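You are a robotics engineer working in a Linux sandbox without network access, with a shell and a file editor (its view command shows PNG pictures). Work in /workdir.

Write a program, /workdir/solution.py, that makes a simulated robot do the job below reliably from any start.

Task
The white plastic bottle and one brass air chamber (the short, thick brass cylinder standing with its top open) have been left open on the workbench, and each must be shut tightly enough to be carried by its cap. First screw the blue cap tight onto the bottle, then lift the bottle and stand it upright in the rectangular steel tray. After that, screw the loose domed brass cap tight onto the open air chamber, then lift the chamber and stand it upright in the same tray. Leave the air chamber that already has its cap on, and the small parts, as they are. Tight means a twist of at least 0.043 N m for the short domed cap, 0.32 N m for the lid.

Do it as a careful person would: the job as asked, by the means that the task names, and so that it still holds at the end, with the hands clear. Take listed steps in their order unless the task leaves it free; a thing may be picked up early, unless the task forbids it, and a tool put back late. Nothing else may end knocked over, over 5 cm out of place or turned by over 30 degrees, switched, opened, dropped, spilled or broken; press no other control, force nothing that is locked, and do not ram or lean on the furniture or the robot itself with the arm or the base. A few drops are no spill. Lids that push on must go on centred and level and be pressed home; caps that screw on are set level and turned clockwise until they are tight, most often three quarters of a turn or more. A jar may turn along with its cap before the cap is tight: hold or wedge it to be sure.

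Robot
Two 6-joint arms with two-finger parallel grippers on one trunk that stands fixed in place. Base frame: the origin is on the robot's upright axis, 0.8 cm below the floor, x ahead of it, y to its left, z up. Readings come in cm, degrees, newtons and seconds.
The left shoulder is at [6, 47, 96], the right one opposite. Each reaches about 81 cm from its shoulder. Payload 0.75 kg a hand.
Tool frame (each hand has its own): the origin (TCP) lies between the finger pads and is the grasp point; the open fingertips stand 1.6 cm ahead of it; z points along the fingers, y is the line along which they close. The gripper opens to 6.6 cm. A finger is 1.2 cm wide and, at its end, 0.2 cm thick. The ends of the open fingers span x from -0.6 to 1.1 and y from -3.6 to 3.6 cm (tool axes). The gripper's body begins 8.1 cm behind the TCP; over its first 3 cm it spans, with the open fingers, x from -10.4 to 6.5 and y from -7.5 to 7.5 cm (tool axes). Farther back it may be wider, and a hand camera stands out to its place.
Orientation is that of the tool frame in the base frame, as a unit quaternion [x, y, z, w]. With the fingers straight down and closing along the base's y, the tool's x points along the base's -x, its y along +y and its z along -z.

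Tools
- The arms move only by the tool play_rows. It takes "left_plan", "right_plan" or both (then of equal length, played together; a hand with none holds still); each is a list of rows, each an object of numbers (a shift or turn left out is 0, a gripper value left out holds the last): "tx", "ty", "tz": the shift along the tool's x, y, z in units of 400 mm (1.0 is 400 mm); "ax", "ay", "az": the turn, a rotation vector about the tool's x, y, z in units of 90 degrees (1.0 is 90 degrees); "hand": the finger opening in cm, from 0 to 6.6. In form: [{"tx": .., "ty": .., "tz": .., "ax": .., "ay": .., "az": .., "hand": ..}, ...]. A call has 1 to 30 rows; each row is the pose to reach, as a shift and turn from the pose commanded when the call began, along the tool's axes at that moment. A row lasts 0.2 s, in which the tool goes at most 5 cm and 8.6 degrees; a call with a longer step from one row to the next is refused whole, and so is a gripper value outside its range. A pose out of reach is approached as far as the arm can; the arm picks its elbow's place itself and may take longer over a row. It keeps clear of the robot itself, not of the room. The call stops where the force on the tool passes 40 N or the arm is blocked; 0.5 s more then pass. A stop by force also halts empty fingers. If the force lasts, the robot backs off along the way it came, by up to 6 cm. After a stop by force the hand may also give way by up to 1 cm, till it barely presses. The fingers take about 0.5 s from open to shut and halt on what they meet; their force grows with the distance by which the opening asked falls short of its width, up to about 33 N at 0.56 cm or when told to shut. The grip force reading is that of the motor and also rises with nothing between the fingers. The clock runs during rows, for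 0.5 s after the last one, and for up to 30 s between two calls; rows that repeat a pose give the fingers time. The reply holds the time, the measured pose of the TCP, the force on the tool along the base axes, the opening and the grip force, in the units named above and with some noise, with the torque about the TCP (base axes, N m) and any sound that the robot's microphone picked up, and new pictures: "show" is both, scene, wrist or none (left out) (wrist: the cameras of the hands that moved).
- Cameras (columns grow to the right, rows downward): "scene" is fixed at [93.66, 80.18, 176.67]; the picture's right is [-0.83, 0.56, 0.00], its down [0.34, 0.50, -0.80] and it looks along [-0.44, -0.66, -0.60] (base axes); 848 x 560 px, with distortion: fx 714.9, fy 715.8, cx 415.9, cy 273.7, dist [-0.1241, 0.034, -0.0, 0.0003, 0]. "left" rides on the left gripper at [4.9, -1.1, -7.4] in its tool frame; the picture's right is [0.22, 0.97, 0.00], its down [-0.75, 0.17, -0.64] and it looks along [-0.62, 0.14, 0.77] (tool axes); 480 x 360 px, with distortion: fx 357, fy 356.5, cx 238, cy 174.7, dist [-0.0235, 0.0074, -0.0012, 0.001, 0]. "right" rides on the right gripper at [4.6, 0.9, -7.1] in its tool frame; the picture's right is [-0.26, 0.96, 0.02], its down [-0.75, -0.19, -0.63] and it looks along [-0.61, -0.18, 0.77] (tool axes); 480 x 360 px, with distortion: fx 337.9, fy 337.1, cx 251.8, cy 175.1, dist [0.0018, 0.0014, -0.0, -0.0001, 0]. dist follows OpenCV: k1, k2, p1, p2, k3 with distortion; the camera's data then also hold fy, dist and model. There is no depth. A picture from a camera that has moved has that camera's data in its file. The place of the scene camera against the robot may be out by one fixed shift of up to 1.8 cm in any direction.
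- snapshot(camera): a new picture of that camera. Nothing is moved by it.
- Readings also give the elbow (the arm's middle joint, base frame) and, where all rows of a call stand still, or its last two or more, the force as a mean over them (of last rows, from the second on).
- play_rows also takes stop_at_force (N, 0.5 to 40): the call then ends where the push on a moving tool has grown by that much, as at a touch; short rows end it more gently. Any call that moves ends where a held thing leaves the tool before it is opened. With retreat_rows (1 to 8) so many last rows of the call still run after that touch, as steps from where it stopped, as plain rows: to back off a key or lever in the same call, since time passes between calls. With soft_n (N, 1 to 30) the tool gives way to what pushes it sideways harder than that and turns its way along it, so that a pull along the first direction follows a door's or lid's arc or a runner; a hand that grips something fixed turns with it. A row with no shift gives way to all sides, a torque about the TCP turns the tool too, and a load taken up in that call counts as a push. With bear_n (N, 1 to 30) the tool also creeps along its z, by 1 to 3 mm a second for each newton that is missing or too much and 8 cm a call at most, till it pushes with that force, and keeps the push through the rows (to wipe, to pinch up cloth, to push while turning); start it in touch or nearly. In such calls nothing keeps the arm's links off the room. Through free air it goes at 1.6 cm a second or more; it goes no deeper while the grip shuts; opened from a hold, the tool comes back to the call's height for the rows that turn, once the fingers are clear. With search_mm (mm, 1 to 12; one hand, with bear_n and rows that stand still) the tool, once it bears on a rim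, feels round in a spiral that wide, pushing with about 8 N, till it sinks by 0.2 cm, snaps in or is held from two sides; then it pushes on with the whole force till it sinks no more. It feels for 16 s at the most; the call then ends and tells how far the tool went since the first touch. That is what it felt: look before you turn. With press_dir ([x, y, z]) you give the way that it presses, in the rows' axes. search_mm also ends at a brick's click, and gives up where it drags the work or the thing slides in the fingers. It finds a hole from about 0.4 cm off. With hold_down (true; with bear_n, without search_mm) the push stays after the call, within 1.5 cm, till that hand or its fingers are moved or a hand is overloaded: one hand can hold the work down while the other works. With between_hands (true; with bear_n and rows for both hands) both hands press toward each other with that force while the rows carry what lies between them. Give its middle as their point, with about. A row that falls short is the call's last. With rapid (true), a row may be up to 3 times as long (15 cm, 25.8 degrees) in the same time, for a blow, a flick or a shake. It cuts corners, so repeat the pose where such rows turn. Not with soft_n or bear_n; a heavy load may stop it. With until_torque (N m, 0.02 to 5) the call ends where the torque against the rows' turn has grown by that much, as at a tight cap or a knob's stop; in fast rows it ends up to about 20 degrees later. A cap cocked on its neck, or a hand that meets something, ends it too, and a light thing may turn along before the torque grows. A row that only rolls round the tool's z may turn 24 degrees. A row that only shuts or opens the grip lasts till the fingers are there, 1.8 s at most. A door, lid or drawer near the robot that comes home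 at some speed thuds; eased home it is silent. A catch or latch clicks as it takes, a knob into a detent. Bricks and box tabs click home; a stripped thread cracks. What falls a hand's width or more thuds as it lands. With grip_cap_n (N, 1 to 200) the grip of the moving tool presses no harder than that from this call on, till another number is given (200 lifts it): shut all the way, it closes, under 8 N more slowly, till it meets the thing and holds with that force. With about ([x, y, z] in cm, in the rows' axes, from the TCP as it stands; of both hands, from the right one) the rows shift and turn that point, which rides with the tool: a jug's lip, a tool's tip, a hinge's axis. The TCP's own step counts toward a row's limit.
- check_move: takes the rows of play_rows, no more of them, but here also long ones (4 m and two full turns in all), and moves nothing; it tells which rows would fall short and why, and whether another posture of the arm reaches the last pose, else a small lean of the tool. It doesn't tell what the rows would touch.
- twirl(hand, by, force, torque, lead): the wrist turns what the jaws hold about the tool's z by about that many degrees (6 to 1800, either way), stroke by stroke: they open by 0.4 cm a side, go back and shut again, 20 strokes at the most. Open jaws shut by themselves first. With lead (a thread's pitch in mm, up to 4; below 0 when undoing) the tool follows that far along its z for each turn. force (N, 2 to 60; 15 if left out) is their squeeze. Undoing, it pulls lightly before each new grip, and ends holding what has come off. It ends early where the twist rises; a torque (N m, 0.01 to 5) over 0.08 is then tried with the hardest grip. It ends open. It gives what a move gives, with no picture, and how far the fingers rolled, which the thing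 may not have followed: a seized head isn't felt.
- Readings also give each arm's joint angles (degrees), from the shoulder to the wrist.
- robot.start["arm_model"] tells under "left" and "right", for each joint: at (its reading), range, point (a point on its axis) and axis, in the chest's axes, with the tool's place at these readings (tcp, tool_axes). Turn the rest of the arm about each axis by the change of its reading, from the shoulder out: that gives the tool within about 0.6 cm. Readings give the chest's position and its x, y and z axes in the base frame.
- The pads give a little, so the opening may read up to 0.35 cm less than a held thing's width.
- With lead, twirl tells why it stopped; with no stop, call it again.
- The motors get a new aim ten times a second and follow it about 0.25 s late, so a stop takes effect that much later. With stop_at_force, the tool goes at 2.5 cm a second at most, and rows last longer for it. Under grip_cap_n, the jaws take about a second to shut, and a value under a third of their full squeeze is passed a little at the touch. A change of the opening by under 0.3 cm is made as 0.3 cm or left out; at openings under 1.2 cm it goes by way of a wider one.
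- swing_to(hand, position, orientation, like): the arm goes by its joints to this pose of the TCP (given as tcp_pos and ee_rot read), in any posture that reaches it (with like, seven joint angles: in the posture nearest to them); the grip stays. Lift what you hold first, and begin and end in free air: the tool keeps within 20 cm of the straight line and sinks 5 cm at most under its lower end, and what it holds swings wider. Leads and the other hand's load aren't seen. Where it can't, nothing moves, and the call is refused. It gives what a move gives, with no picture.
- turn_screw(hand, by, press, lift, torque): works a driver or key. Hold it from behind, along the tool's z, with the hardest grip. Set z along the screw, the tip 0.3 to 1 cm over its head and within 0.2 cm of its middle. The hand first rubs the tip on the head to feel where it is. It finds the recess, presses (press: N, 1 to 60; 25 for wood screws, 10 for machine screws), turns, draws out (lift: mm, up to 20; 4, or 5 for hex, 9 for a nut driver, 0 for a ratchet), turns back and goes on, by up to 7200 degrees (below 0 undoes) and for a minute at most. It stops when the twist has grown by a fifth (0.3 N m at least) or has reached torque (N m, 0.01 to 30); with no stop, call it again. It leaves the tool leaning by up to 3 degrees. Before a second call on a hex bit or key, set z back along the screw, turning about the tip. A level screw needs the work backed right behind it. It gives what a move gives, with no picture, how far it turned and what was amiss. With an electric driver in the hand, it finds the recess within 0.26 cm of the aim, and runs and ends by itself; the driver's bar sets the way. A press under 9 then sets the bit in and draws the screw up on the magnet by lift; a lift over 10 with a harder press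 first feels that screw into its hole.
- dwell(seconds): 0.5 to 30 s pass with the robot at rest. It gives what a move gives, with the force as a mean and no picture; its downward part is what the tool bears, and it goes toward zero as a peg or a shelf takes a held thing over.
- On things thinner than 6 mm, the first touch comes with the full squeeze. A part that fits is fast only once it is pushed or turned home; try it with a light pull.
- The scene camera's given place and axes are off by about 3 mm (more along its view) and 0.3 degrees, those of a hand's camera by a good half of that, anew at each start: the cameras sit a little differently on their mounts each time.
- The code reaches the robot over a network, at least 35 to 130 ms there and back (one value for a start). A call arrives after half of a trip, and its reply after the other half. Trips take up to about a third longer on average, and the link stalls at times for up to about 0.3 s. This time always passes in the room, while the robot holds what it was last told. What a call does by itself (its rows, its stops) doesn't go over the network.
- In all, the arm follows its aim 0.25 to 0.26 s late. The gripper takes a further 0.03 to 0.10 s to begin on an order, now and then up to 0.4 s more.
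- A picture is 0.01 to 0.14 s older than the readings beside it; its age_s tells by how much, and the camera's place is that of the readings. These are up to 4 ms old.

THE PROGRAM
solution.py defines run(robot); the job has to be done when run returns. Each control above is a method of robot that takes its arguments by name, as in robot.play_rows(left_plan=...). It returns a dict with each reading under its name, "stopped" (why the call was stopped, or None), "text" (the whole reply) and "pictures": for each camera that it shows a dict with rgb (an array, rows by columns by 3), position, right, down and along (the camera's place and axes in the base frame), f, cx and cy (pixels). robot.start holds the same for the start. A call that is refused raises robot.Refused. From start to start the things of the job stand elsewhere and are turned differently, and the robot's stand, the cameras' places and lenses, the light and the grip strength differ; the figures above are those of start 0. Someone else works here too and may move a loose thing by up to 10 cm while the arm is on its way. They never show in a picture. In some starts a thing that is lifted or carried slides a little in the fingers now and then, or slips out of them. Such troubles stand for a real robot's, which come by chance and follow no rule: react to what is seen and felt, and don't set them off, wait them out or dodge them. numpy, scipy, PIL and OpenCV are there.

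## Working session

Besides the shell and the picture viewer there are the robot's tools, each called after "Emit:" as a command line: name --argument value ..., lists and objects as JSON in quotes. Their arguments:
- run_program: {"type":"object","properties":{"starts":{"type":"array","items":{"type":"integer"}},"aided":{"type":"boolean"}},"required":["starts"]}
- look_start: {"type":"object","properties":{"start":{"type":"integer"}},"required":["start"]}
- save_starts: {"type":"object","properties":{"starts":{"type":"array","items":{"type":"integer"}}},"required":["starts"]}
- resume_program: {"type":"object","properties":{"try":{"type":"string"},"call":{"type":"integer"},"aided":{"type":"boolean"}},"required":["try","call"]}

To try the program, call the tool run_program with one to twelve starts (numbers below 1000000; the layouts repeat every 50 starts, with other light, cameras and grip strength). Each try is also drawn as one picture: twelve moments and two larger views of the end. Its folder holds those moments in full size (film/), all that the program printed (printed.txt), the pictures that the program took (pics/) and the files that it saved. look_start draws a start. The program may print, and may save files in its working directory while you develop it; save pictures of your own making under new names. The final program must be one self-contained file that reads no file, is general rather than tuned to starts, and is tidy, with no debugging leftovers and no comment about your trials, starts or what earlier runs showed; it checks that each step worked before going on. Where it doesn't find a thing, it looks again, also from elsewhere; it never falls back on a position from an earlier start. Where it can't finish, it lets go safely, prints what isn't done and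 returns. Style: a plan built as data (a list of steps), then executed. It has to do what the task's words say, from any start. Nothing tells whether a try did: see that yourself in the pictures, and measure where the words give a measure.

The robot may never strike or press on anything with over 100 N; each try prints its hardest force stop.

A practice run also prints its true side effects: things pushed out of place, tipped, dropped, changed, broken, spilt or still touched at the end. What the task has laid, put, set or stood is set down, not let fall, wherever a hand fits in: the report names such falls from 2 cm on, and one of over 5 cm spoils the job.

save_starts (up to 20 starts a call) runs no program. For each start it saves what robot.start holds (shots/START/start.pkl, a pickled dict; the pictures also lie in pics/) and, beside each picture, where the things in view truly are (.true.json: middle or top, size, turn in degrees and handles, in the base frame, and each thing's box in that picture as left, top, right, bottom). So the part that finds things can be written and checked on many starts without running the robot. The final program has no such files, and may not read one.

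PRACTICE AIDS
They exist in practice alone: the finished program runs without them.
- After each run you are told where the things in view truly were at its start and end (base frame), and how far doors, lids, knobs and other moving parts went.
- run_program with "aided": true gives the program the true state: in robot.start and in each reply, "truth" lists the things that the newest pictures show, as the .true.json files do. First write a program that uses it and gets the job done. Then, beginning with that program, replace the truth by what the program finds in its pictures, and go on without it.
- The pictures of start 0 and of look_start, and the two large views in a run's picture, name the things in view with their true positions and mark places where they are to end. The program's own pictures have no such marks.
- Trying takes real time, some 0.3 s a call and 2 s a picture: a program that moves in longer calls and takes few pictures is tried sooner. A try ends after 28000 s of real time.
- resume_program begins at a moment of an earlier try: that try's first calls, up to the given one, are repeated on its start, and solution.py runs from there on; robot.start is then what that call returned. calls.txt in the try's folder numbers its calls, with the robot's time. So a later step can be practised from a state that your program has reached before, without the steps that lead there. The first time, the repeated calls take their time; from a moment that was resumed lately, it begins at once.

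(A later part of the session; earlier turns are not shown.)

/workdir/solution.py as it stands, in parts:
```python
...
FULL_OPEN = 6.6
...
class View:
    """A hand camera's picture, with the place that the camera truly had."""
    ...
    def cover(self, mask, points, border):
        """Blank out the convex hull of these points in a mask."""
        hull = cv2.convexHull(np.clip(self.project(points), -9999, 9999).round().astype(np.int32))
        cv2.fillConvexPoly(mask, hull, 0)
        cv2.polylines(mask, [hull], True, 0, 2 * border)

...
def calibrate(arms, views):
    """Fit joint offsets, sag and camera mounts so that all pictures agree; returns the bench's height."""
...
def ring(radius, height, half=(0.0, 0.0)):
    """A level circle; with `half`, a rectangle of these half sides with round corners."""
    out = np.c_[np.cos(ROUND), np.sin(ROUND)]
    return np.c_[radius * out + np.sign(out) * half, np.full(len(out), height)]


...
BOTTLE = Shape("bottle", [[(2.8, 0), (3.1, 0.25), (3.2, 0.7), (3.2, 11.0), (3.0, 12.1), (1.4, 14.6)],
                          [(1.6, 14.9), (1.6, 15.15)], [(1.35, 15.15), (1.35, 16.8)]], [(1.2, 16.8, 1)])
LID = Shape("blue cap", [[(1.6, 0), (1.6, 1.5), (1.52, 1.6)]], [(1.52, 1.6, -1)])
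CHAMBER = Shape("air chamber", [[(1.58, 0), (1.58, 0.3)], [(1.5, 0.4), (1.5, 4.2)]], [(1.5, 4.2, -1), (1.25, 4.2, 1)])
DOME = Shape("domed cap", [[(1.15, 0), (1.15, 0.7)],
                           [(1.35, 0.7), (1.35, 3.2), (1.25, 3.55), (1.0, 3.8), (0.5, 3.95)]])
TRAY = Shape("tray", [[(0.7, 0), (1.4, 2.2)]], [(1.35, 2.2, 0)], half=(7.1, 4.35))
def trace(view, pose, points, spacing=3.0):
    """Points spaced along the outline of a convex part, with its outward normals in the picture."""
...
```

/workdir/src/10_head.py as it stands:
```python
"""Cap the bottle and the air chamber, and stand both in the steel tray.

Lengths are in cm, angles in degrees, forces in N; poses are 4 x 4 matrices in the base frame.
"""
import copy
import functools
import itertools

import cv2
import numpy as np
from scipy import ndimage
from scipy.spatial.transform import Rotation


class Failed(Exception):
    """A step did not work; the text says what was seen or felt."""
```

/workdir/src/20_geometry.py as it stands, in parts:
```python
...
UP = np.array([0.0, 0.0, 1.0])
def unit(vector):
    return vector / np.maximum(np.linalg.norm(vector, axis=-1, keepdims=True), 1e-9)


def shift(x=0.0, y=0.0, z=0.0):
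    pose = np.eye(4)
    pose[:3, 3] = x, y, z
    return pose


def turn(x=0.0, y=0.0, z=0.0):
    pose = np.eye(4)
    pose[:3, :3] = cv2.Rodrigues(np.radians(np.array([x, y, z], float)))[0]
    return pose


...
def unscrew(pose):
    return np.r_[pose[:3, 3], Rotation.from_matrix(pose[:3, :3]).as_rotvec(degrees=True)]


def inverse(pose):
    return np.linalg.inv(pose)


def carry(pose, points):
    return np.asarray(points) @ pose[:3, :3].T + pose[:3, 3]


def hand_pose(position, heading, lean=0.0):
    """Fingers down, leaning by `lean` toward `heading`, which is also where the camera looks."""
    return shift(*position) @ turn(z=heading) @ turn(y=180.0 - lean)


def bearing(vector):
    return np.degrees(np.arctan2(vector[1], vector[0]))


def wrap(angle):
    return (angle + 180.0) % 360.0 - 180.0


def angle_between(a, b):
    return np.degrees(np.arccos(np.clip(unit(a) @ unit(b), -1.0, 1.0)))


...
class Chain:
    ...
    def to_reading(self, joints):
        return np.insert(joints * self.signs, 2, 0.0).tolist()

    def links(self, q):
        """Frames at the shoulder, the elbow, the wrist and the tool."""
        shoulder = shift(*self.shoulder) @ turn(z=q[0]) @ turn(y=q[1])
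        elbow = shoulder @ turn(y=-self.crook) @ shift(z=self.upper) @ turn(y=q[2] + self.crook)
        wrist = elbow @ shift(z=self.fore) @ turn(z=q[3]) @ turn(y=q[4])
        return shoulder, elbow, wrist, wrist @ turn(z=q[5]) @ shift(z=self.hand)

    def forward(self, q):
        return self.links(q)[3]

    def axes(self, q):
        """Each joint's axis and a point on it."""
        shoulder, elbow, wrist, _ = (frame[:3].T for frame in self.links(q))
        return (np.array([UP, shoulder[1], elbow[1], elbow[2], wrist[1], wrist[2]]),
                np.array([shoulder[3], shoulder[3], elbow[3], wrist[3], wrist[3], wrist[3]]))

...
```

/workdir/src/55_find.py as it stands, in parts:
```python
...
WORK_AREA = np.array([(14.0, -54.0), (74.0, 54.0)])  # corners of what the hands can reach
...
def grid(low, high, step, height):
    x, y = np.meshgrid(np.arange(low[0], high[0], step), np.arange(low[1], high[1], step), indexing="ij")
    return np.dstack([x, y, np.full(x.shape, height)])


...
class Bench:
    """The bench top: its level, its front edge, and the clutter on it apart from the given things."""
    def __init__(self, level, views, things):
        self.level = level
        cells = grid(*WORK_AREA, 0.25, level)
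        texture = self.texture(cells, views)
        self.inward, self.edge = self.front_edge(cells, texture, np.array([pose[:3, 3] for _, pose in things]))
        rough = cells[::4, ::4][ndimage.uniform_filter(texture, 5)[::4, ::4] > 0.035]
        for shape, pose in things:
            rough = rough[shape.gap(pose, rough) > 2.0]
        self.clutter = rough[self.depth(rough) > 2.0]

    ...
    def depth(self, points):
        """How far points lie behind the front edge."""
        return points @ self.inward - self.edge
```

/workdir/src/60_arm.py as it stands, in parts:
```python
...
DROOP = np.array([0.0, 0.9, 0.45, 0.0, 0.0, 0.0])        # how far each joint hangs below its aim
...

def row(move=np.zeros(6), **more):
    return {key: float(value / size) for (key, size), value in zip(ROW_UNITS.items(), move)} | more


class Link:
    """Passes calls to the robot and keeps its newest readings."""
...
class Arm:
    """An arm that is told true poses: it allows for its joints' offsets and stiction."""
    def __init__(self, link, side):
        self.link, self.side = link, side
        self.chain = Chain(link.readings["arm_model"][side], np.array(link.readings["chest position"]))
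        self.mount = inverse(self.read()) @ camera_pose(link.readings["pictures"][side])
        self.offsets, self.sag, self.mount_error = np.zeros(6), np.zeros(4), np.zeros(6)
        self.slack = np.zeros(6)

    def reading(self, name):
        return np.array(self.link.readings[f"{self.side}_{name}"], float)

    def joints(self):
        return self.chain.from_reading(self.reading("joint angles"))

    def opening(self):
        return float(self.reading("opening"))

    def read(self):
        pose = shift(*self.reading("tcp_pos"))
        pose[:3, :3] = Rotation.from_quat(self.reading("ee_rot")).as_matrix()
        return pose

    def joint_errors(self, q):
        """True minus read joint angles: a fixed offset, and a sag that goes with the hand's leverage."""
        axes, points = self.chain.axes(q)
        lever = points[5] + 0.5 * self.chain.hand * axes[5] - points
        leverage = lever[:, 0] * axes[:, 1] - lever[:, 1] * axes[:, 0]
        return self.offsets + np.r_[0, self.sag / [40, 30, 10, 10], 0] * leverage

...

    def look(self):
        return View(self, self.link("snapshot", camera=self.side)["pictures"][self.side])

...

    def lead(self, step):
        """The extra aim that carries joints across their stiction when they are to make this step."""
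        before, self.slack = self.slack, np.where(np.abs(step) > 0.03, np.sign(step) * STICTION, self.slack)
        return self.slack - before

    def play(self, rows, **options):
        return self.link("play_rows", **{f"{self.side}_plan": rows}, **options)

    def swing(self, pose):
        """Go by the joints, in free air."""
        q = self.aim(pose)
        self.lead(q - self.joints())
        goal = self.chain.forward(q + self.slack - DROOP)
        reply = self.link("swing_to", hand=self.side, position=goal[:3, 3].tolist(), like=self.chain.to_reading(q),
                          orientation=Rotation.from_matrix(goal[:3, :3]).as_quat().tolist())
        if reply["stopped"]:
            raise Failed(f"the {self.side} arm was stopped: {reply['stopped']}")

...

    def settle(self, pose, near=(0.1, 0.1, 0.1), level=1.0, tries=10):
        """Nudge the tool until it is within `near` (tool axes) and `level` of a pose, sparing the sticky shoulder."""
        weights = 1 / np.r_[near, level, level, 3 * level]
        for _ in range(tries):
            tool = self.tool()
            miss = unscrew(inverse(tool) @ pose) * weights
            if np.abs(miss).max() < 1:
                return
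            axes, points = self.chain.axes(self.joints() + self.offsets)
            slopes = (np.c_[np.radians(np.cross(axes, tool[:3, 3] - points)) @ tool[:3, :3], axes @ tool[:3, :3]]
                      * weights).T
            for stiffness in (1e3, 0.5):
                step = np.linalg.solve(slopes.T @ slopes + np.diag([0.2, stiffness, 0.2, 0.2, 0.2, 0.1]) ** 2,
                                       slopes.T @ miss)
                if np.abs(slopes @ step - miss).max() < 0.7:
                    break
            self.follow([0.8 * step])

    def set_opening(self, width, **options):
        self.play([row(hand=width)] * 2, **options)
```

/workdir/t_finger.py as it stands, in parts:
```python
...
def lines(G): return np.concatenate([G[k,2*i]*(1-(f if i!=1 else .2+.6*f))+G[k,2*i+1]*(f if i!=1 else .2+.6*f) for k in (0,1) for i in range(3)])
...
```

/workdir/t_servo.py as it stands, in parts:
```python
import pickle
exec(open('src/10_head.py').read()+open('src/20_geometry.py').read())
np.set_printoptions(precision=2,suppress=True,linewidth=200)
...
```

View /workdir/v/a.png

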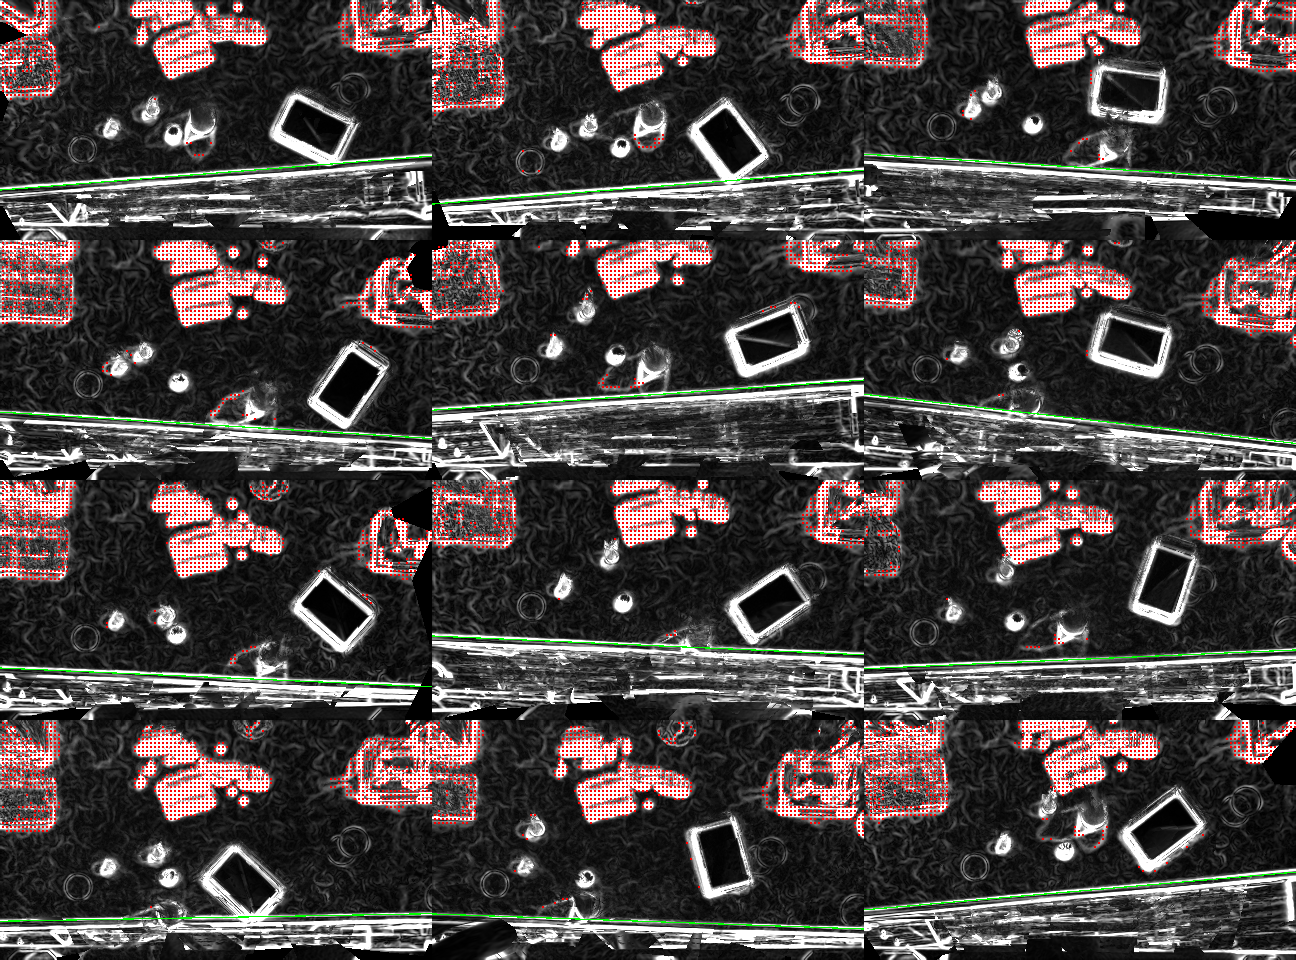

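```bash
cd /workdir && python3 - <<'EOF'
s=open('src/55_find.py').read()
s=s.replace("ndimage.uniform_filter(texture, 5)[::4, ::4] > 0.035","ndimage.median_filter(texture, 7)[::4, ::4] > 0.055").replace("rough) > 2.0]\n        self.clutter","rough) > 2.0 + 0.25 * shape.height]\n        self.clutter")
open('src/55_find.py','w').write(s)

s=open('src/20_geometry.py').read()
s=s.rstrip('\n')+'''

    def is_swing(self, start, end):
        """Whether a move passes near the straight wrist, where it has to be made by the joints."""
        return start[4] * end[4] < 0 or min(abs(start[4]), abs(end[4])) < 8

    def line(self, start, end, shares):
        """Joint angles at these shares of a move; the tool goes straight unless the move is a swing."""
        first, last = self.forward(start)[:3, 3], self.forward(end)[:3, 3]
        for share in shares:
            q = start + share * (end - start)
            pose = self.forward(q)
            pose[:3, 3] = first + share * (last - first)
            straight = None if self.is_swing(start, end) else self.solve(pose)
            yield q if straight is None else straight

    def carried(self, q, position):
        """Joint angles with the tool taken, as it leans, to a position, or as far toward it as the arm reaches."""
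        pose, outward = self.forward(q), (position - self.shoulder) * [1, 1, 0]
        pose = turn(z=bearing(outward) - bearing(pose[:3, 3] - self.shoulder)) @ pose
        for short in range(0, 30, 2):
            pose[:3, 3] = position - short * unit(outward)
            if (found := self.solve(pose, 1.0)) is not None:
                return found
        return q


'''
open('src/20_geometry.py','w').write(s)

s=open('src/60_arm.py').read()
s=s.replace('''

def row(''','''
# Balls (x, y, z, radius) round the hand in the tool frame; a finger's y is counted from its pad.
HAND_BALLS = np.array([(0, -5.2, -10, 2.6), (0, 0, -10.5, 3.2), (0, 5.2, -10, 2.6), (4.7, 0, -7.8, 2.0),
                       (3.5, 0, -10.5, 2.8), (-4, 0, -11.5, 2.8), (-7.7, 0, -11.5, 3.2), (0, 0, -15, 3.5)])
FINGER_BALLS = np.array([(0.4, 0.2, 1.1, 0.5), (0.3, 0.5, -0.1, 0.8), (0.1, 0.9, -1.7, 1.2), (0, 1.4, -3.7, 1.8),
                         (-0.8, 1.8, -6.3, 2.1)])


def row(''')
s=s.replace('''        self.slack = np.zeros(6)
''','''        self.slack = np.zeros(6)
        self.grip = self.held = None  # how it holds a thing, and that thing's pose in the tool frame
''')
a=s.index('    def look(self)');b=s.index('    def lead(')
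s=s[:a]+'''    def posture(self):
        """The true joint angles."""
        return self.joints() + self.joint_errors(self.joints())

    def solve(self, pose):
        q = self.chain.solve(pose)
        if q is None:
            raise Failed(f"the {self.side} hand cannot reach {pose[:3, 3].round(1)}")
        return q

    def toward(self, point, lean=0.0, yaw=0.0):
        """The tool at a point, leaning away from the shoulder and turned by `yaw` from there."""
        return hand_pose(point, bearing(point - self.chain.shoulder) + yaw, lean)

    def balls(self, q, opening):
        """Balls round the hand and the forearm at these true joint angles."""
        _, elbow, wrist, tool = self.chain.links(q)
        finger = FINGER_BALLS + [0, opening / 2, 0, 0]
        hand = np.r_[HAND_BALLS, finger, finger * [1, -1, 1, 1]]
        forearm = np.linspace(np.r_[wrist[:3, 3], 3.5], np.r_[elbow[:3, 3], 4.0], 8)
        return np.r_[np.c_[carry(tool, hand[:, :3]), hand[:, 3]], forearm]

'''+s[b:]
a=s.index('    def swing(');b=s.index('    def settle(')
s=s[:a]+'''    def swing(self, posture):
        """Go by the joints, in free air."""
        q = posture - self.joint_errors(posture)
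        self.lead(q - self.joints())
        goal = self.chain.forward(q + self.slack - DROOP)
        self.check(self.link("swing_to", hand=self.side, position=goal[:3, 3].tolist(), like=self.chain.to_reading(q),
                             orientation=Rotation.from_matrix(goal[:3, :3]).as_quat().tolist()))

    def check(self, reply):
        if reply["stopped"]:
            raise Failed(f"the {self.side} arm was stopped: {reply['stopped']}")

    def follow(self, steps):
        """Play one row for each step of the joints."""
        for first in range(0, len(steps), 30):
            q = self.joints() + self.slack - DROOP
            origin, rows = inverse(self.chain.forward(q)), []
            for step in steps[first:first + 30]:
                q = q + step + self.lead(step)
                rows.append(row(unscrew(origin @ self.chain.forward(q))))
            self.check(self.play(rows))

    def glide(self, pose, stride=1.0):
        """Go straight to a pose, `stride` cm a row at most, with a soft start and end."""
        start, end = self.posture(), self.solve(pose)
        move = unscrew(inverse(self.tool()) @ pose)
        count = int(1.35 * max(np.linalg.norm(move[:3]) / stride, np.linalg.norm(move[3:]) / 5,
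                               np.abs(end - start)[[0, 3, 5]].sum() / 7)) + 1
        times = np.arange(1, count + 1) / count
        self.follow(np.diff([start, *self.chain.line(start, end, times - 0.05 * np.sin(2 * np.pi * times))], axis=0))

'''+s[b:]
a=s.index('    def set_opening')
s=s[:a]+'''    def set_opening(self, width):
        self.play([row(hand=width)] * 2)

    def roll(self, degrees, pace, sink=0.0, **options):
        """Roll about the fingers, `pace` degrees a row, going `sink` cm along them; tells why it was stopped."""
        moves = np.linspace(0, [0, 0, sink, 0, 0, degrees], int(np.clip(np.ceil(abs(degrees) / pace), 1, 30)) + 1)
        return self.play([row(move) for move in moves[1:]], **options)["stopped"]

    def bear(self, force):
        """Sink straight down until what is held presses with this force."""
        self.check(self.play([row()] * 5, bear_n=force, press_dir=(-self.tool()[2, :3]).tolist()))


'''
s=s.replace("self.chain.axes(self.joints() + self.offsets)","self.chain.axes(self.posture())")
open('src/60_arm.py','w').write(s)
s=open('src/10_head.py').read()
s=s.replace("import itertools\n","import itertools\nfrom typing import NamedTuple\n").replace("from scipy.spatial.transform","from scipy.spatial.distance import cdist\nfrom scipy.spatial.transform")
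open('src/10_head.py','w').write(s)
EOF
cat > src/70_cell.py <<'EOF'
# ---------------------------------------------------------------- both arms at the bench: looking and moving

# Poses of the left hand (x, y, height over the bench, heading, lean); the right hand's are their mirror images.
PARK = (22, 42, 28, 0, 0)
SURVEY = [(16, 32, 28, -5, 0), (15, 13, 28, -15, 0), (26, 36, 28, -70, 0), (28, 12, 26, 55, 0),
          (44, 33, 25, -115, 0), (28, 22, 32, -45, 20), (26, 8, 26, 5, 15), (42, 22, 25, -25, 10)]
START_HEIGHT = 27.4  # about how high over the bench the hands begin
CLUTTER_HEIGHT = 2.0
TRUNK = (0.0, 0.0, 0.0, 200.0, 4.0)
SURE = 0.5           # the share of its outline that must be seen for a thing to count as found


class Cell:
    """The two arms, the bench, and where each thing of the job is known to be."""

    def __init__(self, robot):
        self.link = Link(robot)
        self.left, self.right = Arm(self.link, "left"), Arm(self.link, "right")
        self.arms = {"left": self.left, "right": self.right}
        self.level = min(arm.tool()[2, 3] for arm in self.arms.values()) - START_HEIGHT
        self.bench = None
        self.shapes = {"bottle": BOTTLE, "tray": TRAY, "lid": LID, "chamber": CHAMBER, "dome": DOME}
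        self.poses, self.lost = {}, set(self.shapes)

    def other(self, arm):
        return self.left if arm is self.right else self.right

    def pose(self, thing):
        for arm in (self.right, self.left):
            if arm.grip and arm.grip.thing == thing:
                return arm.tool() @ arm.held
        return self.poses[thing]

    def foot(self, thing):
        return self.pose(thing)[:3, 3]

    def note(self, thing, pose):
        self.poses[thing] = pose
        self.lost.discard(thing)
        for arm in self.arms.values():
            if arm.grip and arm.grip.thing == thing:
                arm.held = inverse(arm.tool()) @ pose

    def things_but(self, *left_out):
        return [(self.shapes[thing], self.pose(thing)) for thing in self.shapes
                if thing not in left_out and thing not in self.lost]

    def obstacles(self, arm, *left_out):
        """Upright rods (x, y, bottom, top, radius) for all that an arm must keep clear of."""
        points = [carry(pose, shape.cloud) for shape, pose in self.things_but(*left_out)]
        points += [self.bench.clutter + CLUTTER_HEIGHT * UP] if self.bench else []
        rods = [np.c_[each[:, :2], 0 * each[:, 2], each[:, 2], np.full(len(each), 0.2)] for each in points]
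        if arm:
            other = self.other(arm)
            rods.append(other.balls(other.posture(), other.opening())[:, [0, 1, 2, 2, 3]])
        return np.concatenate(rods + [[TRUNK]])

    def clearance(self, balls, rods):
        heights = balls[:, 2:3]
        above = np.maximum(np.maximum(heights - rods[:, 3], rods[:, 2] - heights), 0)
        gaps = np.hypot(cdist(balls[:, :2], rods[:, :2]), above) - rods[:, 4]
        return min((gaps.min(1) - balls[:, 3]).min(), (balls[:, 2] - 2 * balls[:, 3]).min() - self.level + 2.5)

    def routes(self, arm, start, end):
        """Ways from one posture to another: direct, over the top and round the side."""
        first, last = (arm.chain.forward(q)[:3, 3] for q in (start, end))
        sideways = unit(np.cross(last - first, UP))
        for rise, aside in itertools.product((0, 2, 4.5, 8, 13, 19, 26), (0, 6, -6, 13, -13)):
            height = min(first[2], last[2]) + rise
            a, b = (np.r_[point[:2], max(point[2], height)] for point in (first, last))
            vias = [(start, a, height > first[2]), ((start + end) / 2, (a + b) / 2 + aside * sideways, aside),
                    (end, b, height > last[2])]
            route = [start] + [arm.chain.carried(q, point) for q, point, needed in vias if needed] + [end]
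            yield (2 * rise * (3 if arm.grip else 1) + abs(aside) + 2 * len(route)), route

    def travel(self, arm, pose):
        """Take the hand, with what it holds, to a pose by the shortest and lowest way that is clear."""
        rods = self.obstacles(arm, arm.grip and arm.grip.thing)

        def room(q):
            balls = arm.balls(q, arm.opening())
            if arm.grip:
                load = carry(arm.chain.forward(q) @ arm.held, self.shapes[arm.grip.thing].cloud)
                balls = np.r_[balls, np.c_[load, np.zeros(len(load))]]
            return self.clearance(balls, rods)

        start, end = arm.posture(), arm.solve(pose)
        least, best, lowest_cost = min(room(start), room(end), 1.2) - 0.5, None, np.inf
        for cost, route in sorted(self.routes(arm, start, end), key=lambda each: each[0]):
            for a, b in zip(route, route[1:]):
                if cost >= lowest_cost:
                    break
                wanted = 5.0 if arm.chain.is_swing(a, b) else 3.0
                gap = min(map(room, arm.chain.line(a, b, np.linspace(0, 1, int(np.abs(b - a)[:5].max() / 2.5) + 8))))
                cost += 12 * max(min(wanted, room(a) if a is start else wanted, room(b) if b is end else wanted) - gap, 0) ** 2
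                cost += np.inf if gap < least else 0
            if cost < lowest_cost:
                best, lowest_cost = route, cost
        if best is None:
            raise Failed(f"the {arm.side} hand has no clear way to {pose[:3, 3].round(1)}")
        for a, b in zip(best, best[1:]):
            aloft = not arm.grip and min(arm.chain.forward(q)[2, 3] for q in (a, b)) > self.level + 24
            if aloft or arm.chain.is_swing(a, b):
                arm.swing(b)
            else:
                arm.glide(arm.chain.forward(b), 1.5 if arm.grip else 3.0)

    def station(self, arm, x, y, height, heading, lean):
        mirror = np.sign(arm.chain.shoulder[1])
        return hand_pose((x, y * mirror, self.level + height), heading * mirror, lean)

    def park(self, side):
        arm = self.arms[side]
        pose = self.station(arm, *PARK)
        if np.linalg.norm((arm.tool() - pose)[:3, 3]) > 3:
            self.travel(arm, pose)

    def look(self, arm):
        """A picture from a hand's camera, with the other arm masked out."""
        view, other = View(arm, self.link("snapshot", camera=arm.side)["pictures"][arm.side]), self.other(arm)
        for *centre, radius in other.balls(other.posture(), other.opening()):
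            if (centre - view.pose[:3, 3]) @ view.pose[:3, 2] > radius:
                view.cover(view.clear, centre + 0.9 * ring(radius, 0) @ view.pose[:3, :3].T, 1)
        return view

    def look_from(self, arm, pose):
        self.travel(arm, pose)
        self.link("dwell", seconds=0.5)
        return self.look(arm)

    def look_at(self, arm, point, yaw=0.0):
        """A picture of a point from well above, leaning as little as the arm's reach allows."""
        for lean in range(0, 35, 5):
            above = arm.toward(np.r_[point[:2], self.level + 25], lean, yaw)
            heading = unit(np.cross(above[:3, 1], UP))
            pose = shift(*heading * (5 + lean / 8 - 30 * np.tan(np.radians(27 + lean)))) @ above
            q = arm.chain.solve(pose, 2.0)
            if q is not None and self.clearance(arm.balls(q, FULL_OPEN), self.obstacles(arm)) > 3:
                return [self.look_from(arm, pose)]
        return []

    def sight(self, thing, views, loose=False):
        """Refine a thing's pose from these pictures; it is lost if they do not show it where it should be."""
        pose, support = find_nearby(self.shapes[thing], self.pose(thing), views, self.things_but(thing), loose)
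        if support < SURE:
            self.poses[thing] = self.pose(thing)
            self.lost.add(thing)
            raise Failed(f"the {self.shapes[thing].name} is not seen where it should be")
        self.note(thing, pose)

    def detect(self, views):
        """Find the lost things anywhere in these pictures."""
        for thing in [thing for thing in self.shapes if thing in self.lost]:
            shape, others = self.shapes[thing], self.things_but(thing)
            for pose, support in find_anywhere(shape, self.level, views, others):
                if support > SURE and all(other.gap(place, pose[:3, 3]) > 0.5 for other, place in others):
                    self.note(thing, pose)
                    break

    def survey(self):
        """Picture the bench from many sides, calibrate the arms on it and find the things."""
        views = []
        for side in self.arms:
            self.park(side)
        for side, arm in self.arms.items():
            views += [self.look_from(arm, self.station(arm, *station)) for station in SURVEY]
            self.park(side)
        self.level = calibrate([self.left, self.right], views)
        self.lost = set(self.shapes)
        self.detect(views)
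        self.search()
        self.bench = Bench(self.level, views, self.things_but())

    def search(self):
        """Look for the lost things, first round where they were, then all over the bench."""
        arm, views = self.left, []
        for thing, yaw in itertools.product(sorted(self.lost & set(self.poses)), (0, 45, -45)):
            if thing in self.lost:
                views += self.look_at(arm, self.foot(thing), yaw)
                if len(views) > 1:
                    self.detect(views)
        for arm, station in itertools.product(self.arms.values(), SURVEY):
            pose = self.station(arm, *station)
            free = self.clearance(arm.balls(arm.solve(pose), FULL_OPEN), self.obstacles(arm)) > 3
            if self.lost and free and (arm is self.left or not arm.grip):
                views.append(self.look_from(arm, pose))
                if len(views) > 1:
                    self.detect(views)
        if self.lost:
            raise Failed("not found: " + ", ".join(self.shapes[thing].name for thing in self.lost))


EOF
cat > src/80_job.py <<'EOF'
# ---------------------------------------------------------------- handling the things

class Grip(NamedTuple):
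    side: str
    thing: str
    height: float  # where the pads hold, over the thing's foot
    depth: float   # how far ahead of the TCP that is
    width: float
    leans: tuple = (0,)
    yaws: tuple = (0, 30, -30, 60, -60, 90, -90, 120, -120)


class Thread(NamedTuple):
    loose: Grip    # the hold on the loose cap
    cap: Grip      # the same hold once the cap is on its vessel
    shut: Shape
    rests: float   # how high over the vessel's foot the cap's foot rests before it is turned
    pitch: float
    tight: float   # N m asked for
    aim: float     # N m applied, so that the reading's noise leaves no doubt
    nip: float     # degrees for each of the last small twists


WOUND, UNWOUND = 150.0, -150.0  # the wrist roll at the end and at the start of a stroke
HOVER = 7.0                     # how far back a hand looks before it goes in
CARRY = 1.5                     # how high over the bench things are carried
HOLD_OUT = 5.5                  # how high the chamber is held for the other hand to fit under it
TRAY_FLOOR = 0.4


class Job(Cell):
    """The steps of the plan. Each checks its outcome, and does nothing where that is there already."""

    def grasp(self, grip, foot, lean, yaw):
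        return self.arms[grip.side].toward(foot + grip.height * UP, lean, yaw) @ shift(z=-grip.depth)

    def style(self, grip, foot, alone=True):
        """The first (lean, yaw) in which a grip has reach and room with the thing at `foot`, or None."""
        arm, best, most = self.arms[grip.side], None, 0.6
        rods = self.obstacles(None if alone else arm, grip.thing, self.left.grip and self.left.grip.thing)
        for style in itertools.product(grip.leans, grip.yaws):
            postures = [arm.chain.solve(self.grasp(grip, foot, *style) @ shift(z=-back), 1.2) for back in (0, 3)]
            if all(q is not None and abs(q[4]) > 12 for q in postures):
                room = min(2.0, *(self.clearance(arm.balls(q, FULL_OPEN), rods) for q in postures))
                if room > most:
                    best, most = style, room
                if room >= 2.0:
                    break
        return best

    def gripped_foot(self, grip):
        """Where the foot would be if the thing stood upright under the place that is gripped."""
        return carry(self.pose(grip.thing), grip.height * UP) - grip.height * UP

    def take(self, grip):
        """Go in to a thing, looking again at each stop, and grip it."""
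        arm = self.arms[grip.side]
        if arm.grip == grip:
            return
        style = self.style(grip, self.gripped_foot(grip))
        if style is None:
            raise Failed(f"the {grip.side} hand has no way to grip the {self.shapes[grip.thing].name}")

        def goal(back):
            return self.grasp(grip, self.gripped_foot(grip), *style) @ shift(z=-back)

        shared = bool(self.other(arm).grip) and self.other(arm).grip.thing == grip.thing
        self.travel(arm, arm.chain.forward(arm.chain.carried(arm.solve(goal(0)), goal(HOVER)[:3, 3])))
        for back, near in ((3.0, (0.2, 0.07, 0.3)), (0.0, (0.1, 0.07, 0.15))):
            self.sight(grip.thing, [self.look(arm)], shared)
            arm.glide(goal(back), 0.7)
            arm.settle(goal(back), near)
        self.close(grip)

    def close(self, grip):
        arm, pose = self.arms[grip.side], self.pose(grip.thing)
        arm.set_opening(0.0)
        if not -0.65 < arm.opening() - grip.width < 0.15:
            arm.set_opening(FULL_OPEN)
            self.lost.add(grip.thing)
            raise Failed(f"the fingers did not close on the {self.shapes[grip.thing].name}")
        held = inverse(arm.tool()) @ pose
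        arm.grip, arm.held = grip, shift(y=-carry(held, grip.height * UP)[1]) @ held

    def lift(self, side, height=CARRY):
        """Raise what is held, and see how it sits in the fingers."""
        arm = self.arms[side]
        goal = shift(z=max(self.level + height - self.foot(arm.grip.thing)[2], 0)) @ arm.tool()
        arm.glide(goal, 0.7)
        arm.settle(goal, (0.4, 0.4, 0.4), 2.0)
        self.check_hold(arm)

    def check_hold(self, arm):
        if arm.opening() < arm.grip.width - 0.8:
            raise Failed(f"the {self.shapes[arm.grip.thing].name} slipped out of the fingers")
        if arm.grip.thing != "bottle":
            self.sight(arm.grip.thing, [self.look(arm)], loose=True)

    def holding_at(self, arm, foot, yaw):
        """The tool pose in which what is held stands upright with its foot at this point."""
        lean = 0.0 if arm.grip.leans == (0,) else bearing(-arm.held[[2, 0], 2])
        pose = arm.toward(foot, lean, yaw)
        return shift(*foot - (pose @ arm.held)[:3, 3]) @ pose

    def carry_over(self, arm, foot, height):
        """Carry what is held to `height` over a point; returns the hand's yaw there."""
        lean = bearing(-arm.held[[2, 0], 2])
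        style = self.style(arm.grip._replace(leans=(lean,)), foot + height * UP)
        if style is None:
            raise Failed(f"there is no room for the {self.shapes[arm.grip.thing].name}")
        pose = self.holding_at(arm, foot + height * UP, style[1])
        self.travel(arm, pose)
        arm.settle(pose, (0.3, 0.3, 0.3))
        self.check_hold(arm)
        return style[1]

    def set_down(self, arm, foot, yaw):
        """Lower what is held until it stands."""
        arm.glide(self.holding_at(arm, foot + 0.2 * UP, yaw), 0.5)
        arm.bear(3)
        if abs(self.foot(arm.grip.thing)[2] - foot[2]) > 1.4:
            raise Failed(f"the {self.shapes[arm.grip.thing].name} did not come to stand where it should")
        self.note(arm.grip.thing, shift(*self.foot(arm.grip.thing)[:2], foot[2]))

    def let_go(self, side):
        """Open the fingers and draw them clear."""
        arm = self.arms[side]
        if not arm.grip:
            return
        grip, tool = arm.grip, arm.tool()
        self.note(grip.thing, self.pose(grip.thing))
        arm.set_opening(FULL_OPEN)
        arm.grip = None
        if grip is BOTTLE_BODY:
            tool = shift(z=4.0) @ tool
            arm.glide(tool, 0.6)
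        arm.glide(arm.chain.forward(arm.chain.carried(arm.posture(), carry(tool, (0, 0, -5.5)))))

    def spot(self, thing, suits):
        """The free place on the bench nearest to a thing that suits it."""
        shape, here = self.shapes[thing], self.foot(thing)
        rods = self.obstacles(None, thing, self.left.grip and self.left.grip.thing)
        points = grid(*WORK_AREA, 1.5, self.level).reshape(-1, 3)
        points = points[(self.bench.depth(points) > shape.radius + 1.5)
                        & (cdist(points[:, :2], rods[:, :2]).min(1) > shape.radius + 2.5)]
        for point in points[np.argsort(np.linalg.norm(points - here, axis=1))]:
            if suits(point):
                return point
        raise Failed(f"there is no free place for the {shape.name}")

    def allows(self, needs):
        return lambda point: all(self.style(grip, point + rise * UP) for grip, rise in needs)

    def move_to(self, grip, point):
        self.take(grip)
        self.lift(grip.side)
        arm = self.arms[grip.side]
        self.set_down(arm, point, self.carry_over(arm, point, CARRY))

    def bring(self, grips, needs):
        """Stand a thing where the needed grips reach it, unless they do already."""
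        foot = self.foot(grips[0].thing)
        if self.allows(needs)(foot):
            return
        grip = next((grip for grip in grips if self.style(grip, foot)), grips[0])
        self.move_to(grip, self.spot(grip.thing, self.allows([(each, rise + 2) for each, rise in needs] + [(grip, 0)])))
        if grip is not BOTTLE_BODY:
            self.let_go(grip.side)

    def make_room(self):
        """Take the bottle, and stand it aside if it or the hand on it is in the way of the blue cap."""
        self.take(BOTTLE_BODY)
        lid, shoulder = self.foot("lid"), self.right.chain.shoulder

        def aside(point):
            hand = np.linspace(point, point + 20 * unit(shoulder - point), 8)
            return np.linalg.norm((hand - lid)[:, :2], axis=1).min() > 14 and self.style(BOTTLE_BODY, point)

        if not self.left.grip and not aside(self.foot("bottle")):
            self.move_to(BOTTLE_BODY, self.spot("bottle", lambda point: aside(point + unit(lid - point))))

    def set_on(self, thread):
        """Set the held cap level on its vessel's mouth and start the thread with one stroke."""
        arm, cap, vessel = self.left, thread.loose.thing, thread.cap.thing
        top = self.shapes[vessel].height

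        def goal(height):
            return self.holding_at(arm, carry(self.pose(vessel), top * UP) + (height - top) * UP, -UNWOUND)

        self.travel(arm, goal(top + 3.0))
        for height in (top + 1.2, top + 0.4):
            view = self.look(arm)
            self.sight(cap, [view], loose=True)
            self.sight(vessel, [view], loose=vessel == "bottle")
            arm.glide(goal(height), 0.6)
            arm.settle(goal(height), (0.06, 0.06, 0.2))
        arm.glide(goal(thread.rests), 0.3)
        arm.bear(4)
        if abs(self.foot(cap)[2] - self.foot(vessel)[2] - thread.rests) > 0.6:
            arm.glide(goal(top + 2.0))
            raise Failed(f"the {self.shapes[cap].name} did not sit down on the mouth")
        arm.roll(WOUND - arm.joints()[5], 10, bear_n=4, until_torque=max(0.15, thread.tight))
        self.poses[vessel] = shift(*(self.foot(cap) - carry(self.pose(vessel), top * UP))[:2]) @ self.pose(vessel)
        self.shapes[vessel] = thread.shut
        del self.shapes[cap]
        arm.grip, arm.held = thread.cap, inverse(arm.tool()) @ self.poses[vessel]

    def regrip(self, grip):
        """Open a little, roll back for a new stroke and grip again."""
        arm = self.left
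        self.note(grip.thing, self.pose(grip.thing))
        arm.set_opening(grip.width + 1.4)
        arm.grip = None
        arm.roll(UNWOUND - arm.joints()[5], 20)
        arm.settle(self.grasp(grip, self.gripped_foot(grip), 0, -UNWOUND), (0.1, 0.1, 0.15))
        self.close(grip)

    def run_down(self, thread, strokes):
        """Spin the cap down its thread while the bench holds the vessel."""
        for _ in range(strokes):
            self.regrip(thread.cap)
            if self.left.roll(WOUND - self.left.joints()[5], 10, bear_n=3, until_torque=0.15):
                return

    def twist(self):
        """The twist between the two hands, as both of them read it."""
        return (self.left.reading("moment")[2] - self.right.reading("moment")[2]) / 2

    def tighten(self, thread):
        """Turn the cap against the other hand until the twist between them shows it to be tight."""
        arm = self.left
        for _ in range(12):
            if arm.joints()[5] > WOUND - 50:
                self.regrip(thread.cap)
            stroke = WOUND - arm.joints()[5]
            if not arm.roll(stroke, 6, thread.pitch * stroke / 360, until_torque=max(0.1, thread.tight)):
                continue
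            twists = [0.0]
            while len(twists) < 14 and arm.joints()[5] < WOUND + 18 and np.mean(twists[-2:]) < thread.aim:
                arm.check(arm.play([row([0, 0, 0, 0, 0, thread.nip])]))
                twists.append(self.twist())
            if np.mean(twists[-2:]) > (thread.tight + thread.aim) / 2:
                print(f"{thread.shut.name}: tight at {np.mean(twists[-2:]):.2f} N m")
                return
        raise Failed(f"the cap of the {thread.shut.name} did not come tight")

    def hold_out(self, needs):
        """Hold the chamber where the right hand can come in from the side."""
        self.carry_over(self.left, self.spot("chamber", self.allows(needs)), HOLD_OUT)

    def stand_here(self, side):
        arm = self.arms[side]
        heading = bearing(np.cross(arm.tool()[:3, 1], UP)) - bearing(arm.tool()[:3, 3] - arm.chain.shoulder)
        self.set_down(arm, np.r_[self.foot(arm.grip.thing)[:2], self.level], wrap(heading))

    def berth(self, grip):
        """A corner of the tray: for the bottle the farthest from the arm, else the farthest from the bottle."""
        inset = TRAY.half - self.shapes[grip.thing].radius - (0.6 if grip.thing == "bottle" else 1.0)
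        corners = carry(self.pose("tray"), [(*inset * signs, TRAY_FLOOR) for signs in itertools.product((1, -1), repeat=2)])
        away = self.right.chain.shoulder if grip.thing == "bottle" else self.foot("bottle")
        for corner in sorted(corners, key=lambda corner: -np.linalg.norm(corner - away)):
            if self.style(grip, corner):
                return corner
        raise Failed("the hand has no room at the tray")

    def into_tray(self):
        """Stand what the right hand holds in the tray, with a last look at the tray before it goes down."""
        arm = self.right
        corner = self.berth(arm.grip)
        yaw = self.carry_over(arm, corner, TRAY.height + 1.0)
        self.sight("tray", self.look_at(self.left, self.foot("tray")))
        self.set_down(arm, corner, yaw)

    def check_in_tray(self, *things):
        """See that things stand upright on the tray's floor."""
        views = self.look_at(self.right, self.foot("tray"))
        self.sight("tray", views)
        for thing in things:
            self.sight(thing, views, loose=True)
            pose = self.pose(thing)
            if angle_between(pose[:3, 2], UP) > 8 or TRAY.gap(self.pose("tray"), pose[:3, 3]) > -TRAY.radius + 0.1:
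                raise Failed(f"the {self.shapes[thing].name} does not stand upright in the tray")

    def recover(self):
        """After a failed step: let go of what has slipped, and find again what is lost."""
        for arm in self.arms.values():
            if arm.grip and arm.opening() < arm.grip.width - 0.8:
                thing = arm.grip.thing
                self.let_go(arm.side)
                self.lost.add(thing)
            elif arm.grip:
                self.lost.discard(arm.grip.thing)
        self.search()

    def leave(self):
        """Set down what is still held and take the hands away."""
        for side, arm in reversed(self.arms.items()):
            alone = arm.grip and not (self.other(arm).grip and self.other(arm).grip.thing == arm.grip.thing)
            for step in [Job.stand_here] * bool(alone) + [Job.let_go, Job.park]:
                try:
                    step(self, side)
                except Failed as failure:
                    print(f"while leaving: {failure}")


EOF
cat > src/90_plan.py <<'EOF'
# ---------------------------------------------------------------- the plan

ASKEW = (0, -15, 15, -30, 30)
BOTTLE_BODY = Grip("right", "bottle", 10.3, 0.0, 6.4, (85,), ASKEW)
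CHAMBER_BODY = Grip("right", "chamber", 2.3, 0.5, 3.0, (88,), ASKEW)
CHAMBER_CARRY = Grip("right", "chamber", 5.9, 0.7, 2.7, (35,), ASKEW)
LID_THREAD = Thread(Grip("left", "lid", 0.95, 1.0, 3.2), Grip("left", "bottle", 16.6, 1.0, 3.2, yaws=(-UNWOUND,)),
                    SHUT_BOTTLE, rests=15.8, pitch=0.3, tight=0.32, aim=0.48, nip=3.0)
DOME_THREAD = Thread(Grip("left", "dome", 1.9, 1.0, 2.7), Grip("left", "chamber", 5.8, 1.0, 2.7, yaws=(90, 60, 30, 0)),
                     SHUT_CHAMBER, rests=4.15, pitch=0.13, tight=0.043, aim=0.16, nip=1.0)


def leaning(thing, height, width):
    """Grips for fetching a small thing from beyond the reach of an upright hand."""
    return [Grip(side, thing, height, 1.0, width, (15, 25, 35), ASKEW + (60, -60)) for side in ("left", "right")]


ROOM_TO_TURN = [(DOME_THREAD.cap._replace(yaws=(yaw,)), 3.0) for yaw in (150, 60, -30, -120)]
ROOM_FOR_BOTH = [(DOME_THREAD.cap, HOLD_OUT), (CHAMBER_BODY, HOLD_OUT), (CHAMBER_CARRY, 2.0)]

PLAN = [
    ("find the things on the bench", [
        (Job.survey,)]),
    ("set the blue cap on the bottle", [
        (Job.make_room,),
        (Job.bring, leaning("lid", 1.0, 3.2), [(LID_THREAD.loose, 0.0)]),
        (Job.take, LID_THREAD.loose),
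        (Job.lift, "left"),
        (Job.park, "left"),
        (Job.bring, [BOTTLE_BODY], [(LID_THREAD.cap, 2.0)]),
        (Job.set_on, LID_THREAD)]),
    ("screw the blue cap tight", [
        (Job.take, BOTTLE_BODY),
        (Job.take, LID_THREAD.cap),
        (Job.tighten, LID_THREAD),
        (Job.let_go, "left")]),
    ("stand the bottle in the tray", [
        (Job.park, "left"),
        (Job.take, BOTTLE_BODY),
        (Job.lift, "right"),
        (Job.into_tray,),
        (Job.let_go, "right"),
        (Job.check_in_tray, "bottle")]),
    ("set the domed cap on the air chamber", [
        (Job.bring, leaning("chamber", 3.2, 3.0), ROOM_TO_TURN),
        (Job.bring, leaning("dome", 2.2, 2.7), [(DOME_THREAD.loose, 0.0)]),
        (Job.take, DOME_THREAD.loose),
        (Job.lift, "left"),
        (Job.set_on, DOME_THREAD)]),
    ("screw the domed cap tight", [
        (Job.take, DOME_THREAD.cap),
        (Job.run_down, DOME_THREAD, 5),
        (Job.lift, "left"),
        (Job.hold_out, ROOM_FOR_BOTH),
        (Job.take, CHAMBER_BODY),
        (Job.tighten, DOME_THREAD),
        (Job.let_go, "right"),
        (Job.stand_here, "left"),
        (Job.let_go, "left")]),
    ("stand the air chamber in the tray", [
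        (Job.park, "left"),
        (Job.take, CHAMBER_CARRY),
        (Job.lift, "right"),
        (Job.into_tray,),
        (Job.let_go, "right"),
        (Job.check_in_tray, "chamber", "bottle")]),
]
ATTEMPTS = 4


def achieve(job, aim, steps):
    """Run one stage of the plan, again after a recovery where a step fails; tells whether it worked."""
    for attempt in range(ATTEMPTS):
        try:
            if attempt:
                job.recover()
            for step, *arguments in steps:
                step(job, *arguments)
            return True
        except Failed as failure:
            print(f"{aim}: {failure}")
    return False


def run(robot):
    job = Job(robot)
    for number, (aim, steps) in enumerate(PLAN):
        if not achieve(job, aim, steps):
            print("not done: " + "; ".join(aim for aim, _ in PLAN[number:]))
            break
    job.leave()
EOF
cp dev.py dev_old.py
cat > dev.py <<'EOF'


# ---- development only
import pickle,builtins,traceback
np.set_printoptions(precision=2,suppress=True,linewidth=200)
NM={'bottle of cleaning concentrate':'bottle','lid':'lid','air chamber':'chamber','short domed cap':'dome','steel parts tray':'tray'}
class Log:
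    def __init__(s,robot):
        s._r=robot;s.start=robot.start;s.Refused=robot.Refused;s.log=[('start',{},robot.start)];s.T={};s.up(robot.start);s.lines=[];s.fits=[]
    def up(s,r):
        for t in r.get('truth') or []:
            if t['name'] in NM: s.T[NM[t['name']]]=dict(t,call=len(s.log))
    def say(s,*a): s.lines.append('%d '%(len(s.log)-1)+' '.join(map(str,a)))
    def __getattr__(s,n):
        def f(**k):
            r=getattr(s._r,n)(**k);s.up(r)
            s.log.append((n,k,dict(r,pictures={h:dict(p,rgb=cv2.imencode('.png',p['rgb'])[1].tobytes()) for h,p in (r.get('pictures') or {}).items()})))
            odd=[l for l in r['text'].split('\n') if not l.startswith(('time_s','left_','right_','chest','left joints','right joints','taken'))]
            if odd and n!='snapshot': s.say('    !',*odd)
            return r
        return f
_run=run
def run(robot):
    global print,find_nearby,find_anywhere
    g=Log(robot);jobs=[]
    def print(*a): g.say('##',*a);builtins.print(len(g.log)-1,*a)
    def short(a): return a.side if isinstance(a,Arm) else f'{a.side}/{a.thing}' if isinstance(a,Grip) else a if isinstance(a,(str,int,float)) else a.round(1) if isinstance(a,np.ndarray) and a.ndim==1 else '.'
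    def state(a): return f"{a.side[0]}{a.tool()[:3,3]} roll{a.joints()[5]:.0f} op{a.opening()} "
    def wrapm(name):
        f=getattr(Job,name)
        def w(self,*a,**k):
            n=len(g.log);r=f(self,*a,**k)
            if len(g.log)>n: g.say(name,*map(short,a),'->',*[state(x) for x in self.arms.values() if x.grip],'t%.0f'%self.link.readings['time_s'])
            return r
        setattr(Job,name,w);return f,w
    M=dict(map(wrapm,'survey search take lift carry_over set_down let_go set_on regrip tighten'.split()))
    for _,steps in PLAN: steps[:]=[(M.get(s[0],s[0]),)+s[1:] for s in steps]
    look=Cell.look
    def lk(self,arm): v=look(self,arm);v.call=len(g.log)-1;jobs[:]=[self];return v
    Cell.look=lk
    tw=Job.twist
    def twist(self): t=tw(self);g.lines[-1]+=' [%.0f %.2f]'%(self.left.joints()[5],t);return t
    Job.twist=twist
    fn,fa=find_nearby,find_anywhere
    def keep(shape,guess,views,others,loose,p,s): g.fits.append((shape.name,guess,[(v.call,v.arm.side,v.pose,v.tool,cv2.imencode('.png',v.clear)[1]) for v in views],[(h.name,q) for h,q in others],loose,p,s))
    def find_nearby(shape,guess,views,others,loose=False):
        p,s=fn(shape,guess,views,others,loose);keep(shape,guess,views,others,loose,p,s)
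        k=[k for k,h in jobs[0].shapes.items() if h is shape];t=g.T.get(k[0]) if k else None
        g.say('  see',shape.name,'%.2f'%s,p[:3,3],'moved',(p-guess)[:3,3],'tilt %.1f'%angle_between(p[:3,2],UP),*(['| true',t['centre'],t['yaw'],t['tilt']] if t and t['call']>=len(g.log)-1 else []));return p,s
    def find_anywhere(shape,level,views,others):
        r=fa(shape,level,views,others);keep(shape,r[0][0],views,others,None,*r[0]);g.say('  find',shape.name,len(views),*['%s %.2f'%(p[:2,3].round(1),s) for p,s in r[:4]]);return r
    try: _run(g)
    except Exception: print(traceback.format_exc()[-900:])
    finally:
        pickle.dump(g.log,open('log.pkl','wb'));open('trace.txt','w').write('\n'.join(g.lines)+'\n');j=jobs[0]
        pickle.dump((g.fits,j.level,j.bench and vars(j.bench),[(a.offsets,a.sag,a.mount_error,a.mount) for a in j.arms.values()]),open('state.pkl','wb'))
EOF
cat src/*.py dev.py > solution.py; python3 -c "exec(open('solution.py').read())"
```

```text
(no output)
```

Emit:
run_program --starts '[3]' --aided true

```text
start 3: the program ran to its end; ended at 428 s after 235 calls; force stops 0; side effects: none; picture: runs/015_start3/film.png
truly, at the start (base frame, cm): bottle of cleaning concentrate middle [36.8, -3.6, 96.1], turned 26.0 degrees; parts tray top [40.5, -18.9, 88.1], turned 108.0 degrees; air chamber middle [47.8, 27.3, 89.8], turned -85.0 degrees; lid middle [38.5, 13.2, 88.5], turned -85.0 degrees; steel parts tray middle [40.5, -18.9, 88.8], turned 108.0 degrees; short domed cap middle [40.3, 28.4, 89.6], turned -85.0 degrees; threaded pipe nipple middle [55.3, 14.4, 88.3], turned -72.0 degrees; threaded pipe nipple middle [55.9, 13.2, 88.3], turned -72.0 degrees; threaded pipe nipple middle [56.6, 12.1, 88.3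], turned -72.0 degrees; threaded pipe nipple middle [57.0, 10.8, 88.3], turned -76.0 degrees; threaded pipe nipple middle [57.2, 9.5, 88.3], turned -76.0 degrees; threaded pipe nipple middle [57.9, 8.3, 88.3], turned -75.0 degrees; threaded pipe nipple middle [58.2, 7.0, 88.3], turned -75.0 degrees; threaded pipe nipple middle [58.5, 5.8, 88.3], turned -75.0 degrees; threaded pipe nipple middle [59.3, 16.4, 88.3], turned -68.0 degrees; threaded pipe nipple middle [59.3, 4.7, 88.3], turned -75.0 degrees
truly, at the end (base frame, cm): bottle of cleaning concentrate middle [39.6, -15.2, 96.5], turned 14.0 degrees; parts tray top [40.5, -18.9, 88.1], turned 108.0 degrees; air chamber middle [39.9, -23.7, 90.2], turned 40.0 degrees; short domed cap middle [39.9, -23.7, 93.8], turned -167.0 degrees; lid middle [39.6, -15.2, 104.4], turned 132.0 degrees; steel parts tray middle [40.5, -18.9, 88.8], turned 108.0 degrees; parts scale tare button middle [27.0, 72.0, 89.6], slid to -0.0 (shut 0.0, open 0.2); wire basket middle [54.6, 52.7, 92.3], turned -85.0 degrees; clamp ram middle [64.8, -37.8, 104.7], slid to 0.0 (shut 0.0, open 3.2)
truly, parts that move: parts scale tare button slides from 0 (shut) to 2 (open) mm: -0 at the start, -0 to -0 on the way, -0 at the end; cleaner timer turns from 0 (shut) to 270 (open) degrees: 0 at the start, 0 to 0 on the way, 0 at the end; clamp ram slides from 0 (shut) to 32 (open) mm: 0 at the start, 0 to 0 on the way, 0 at the end; vent button slides from 0 (shut) to 4 (open) mm: -0 at the start, -0 to -0 on the way, -0 at the end; clamp lever turns from 0 (shut) to 90 (open) degrees: 0 at the start, 0 to 0 on the way, 0 at the end; sealing pad slides from 0 (shut) to 13 (open) mm: -0 at the start, -0 to -0 on the way, -0 at the end;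 hand pump slides from 0 (shut) to 40 (open) mm: -0 at the start, -0 to -0 on the way, -0 at the end
98 capped bottle: tight at 0.56 N m
194 capped air chamber: tight at 0.16 N m
```

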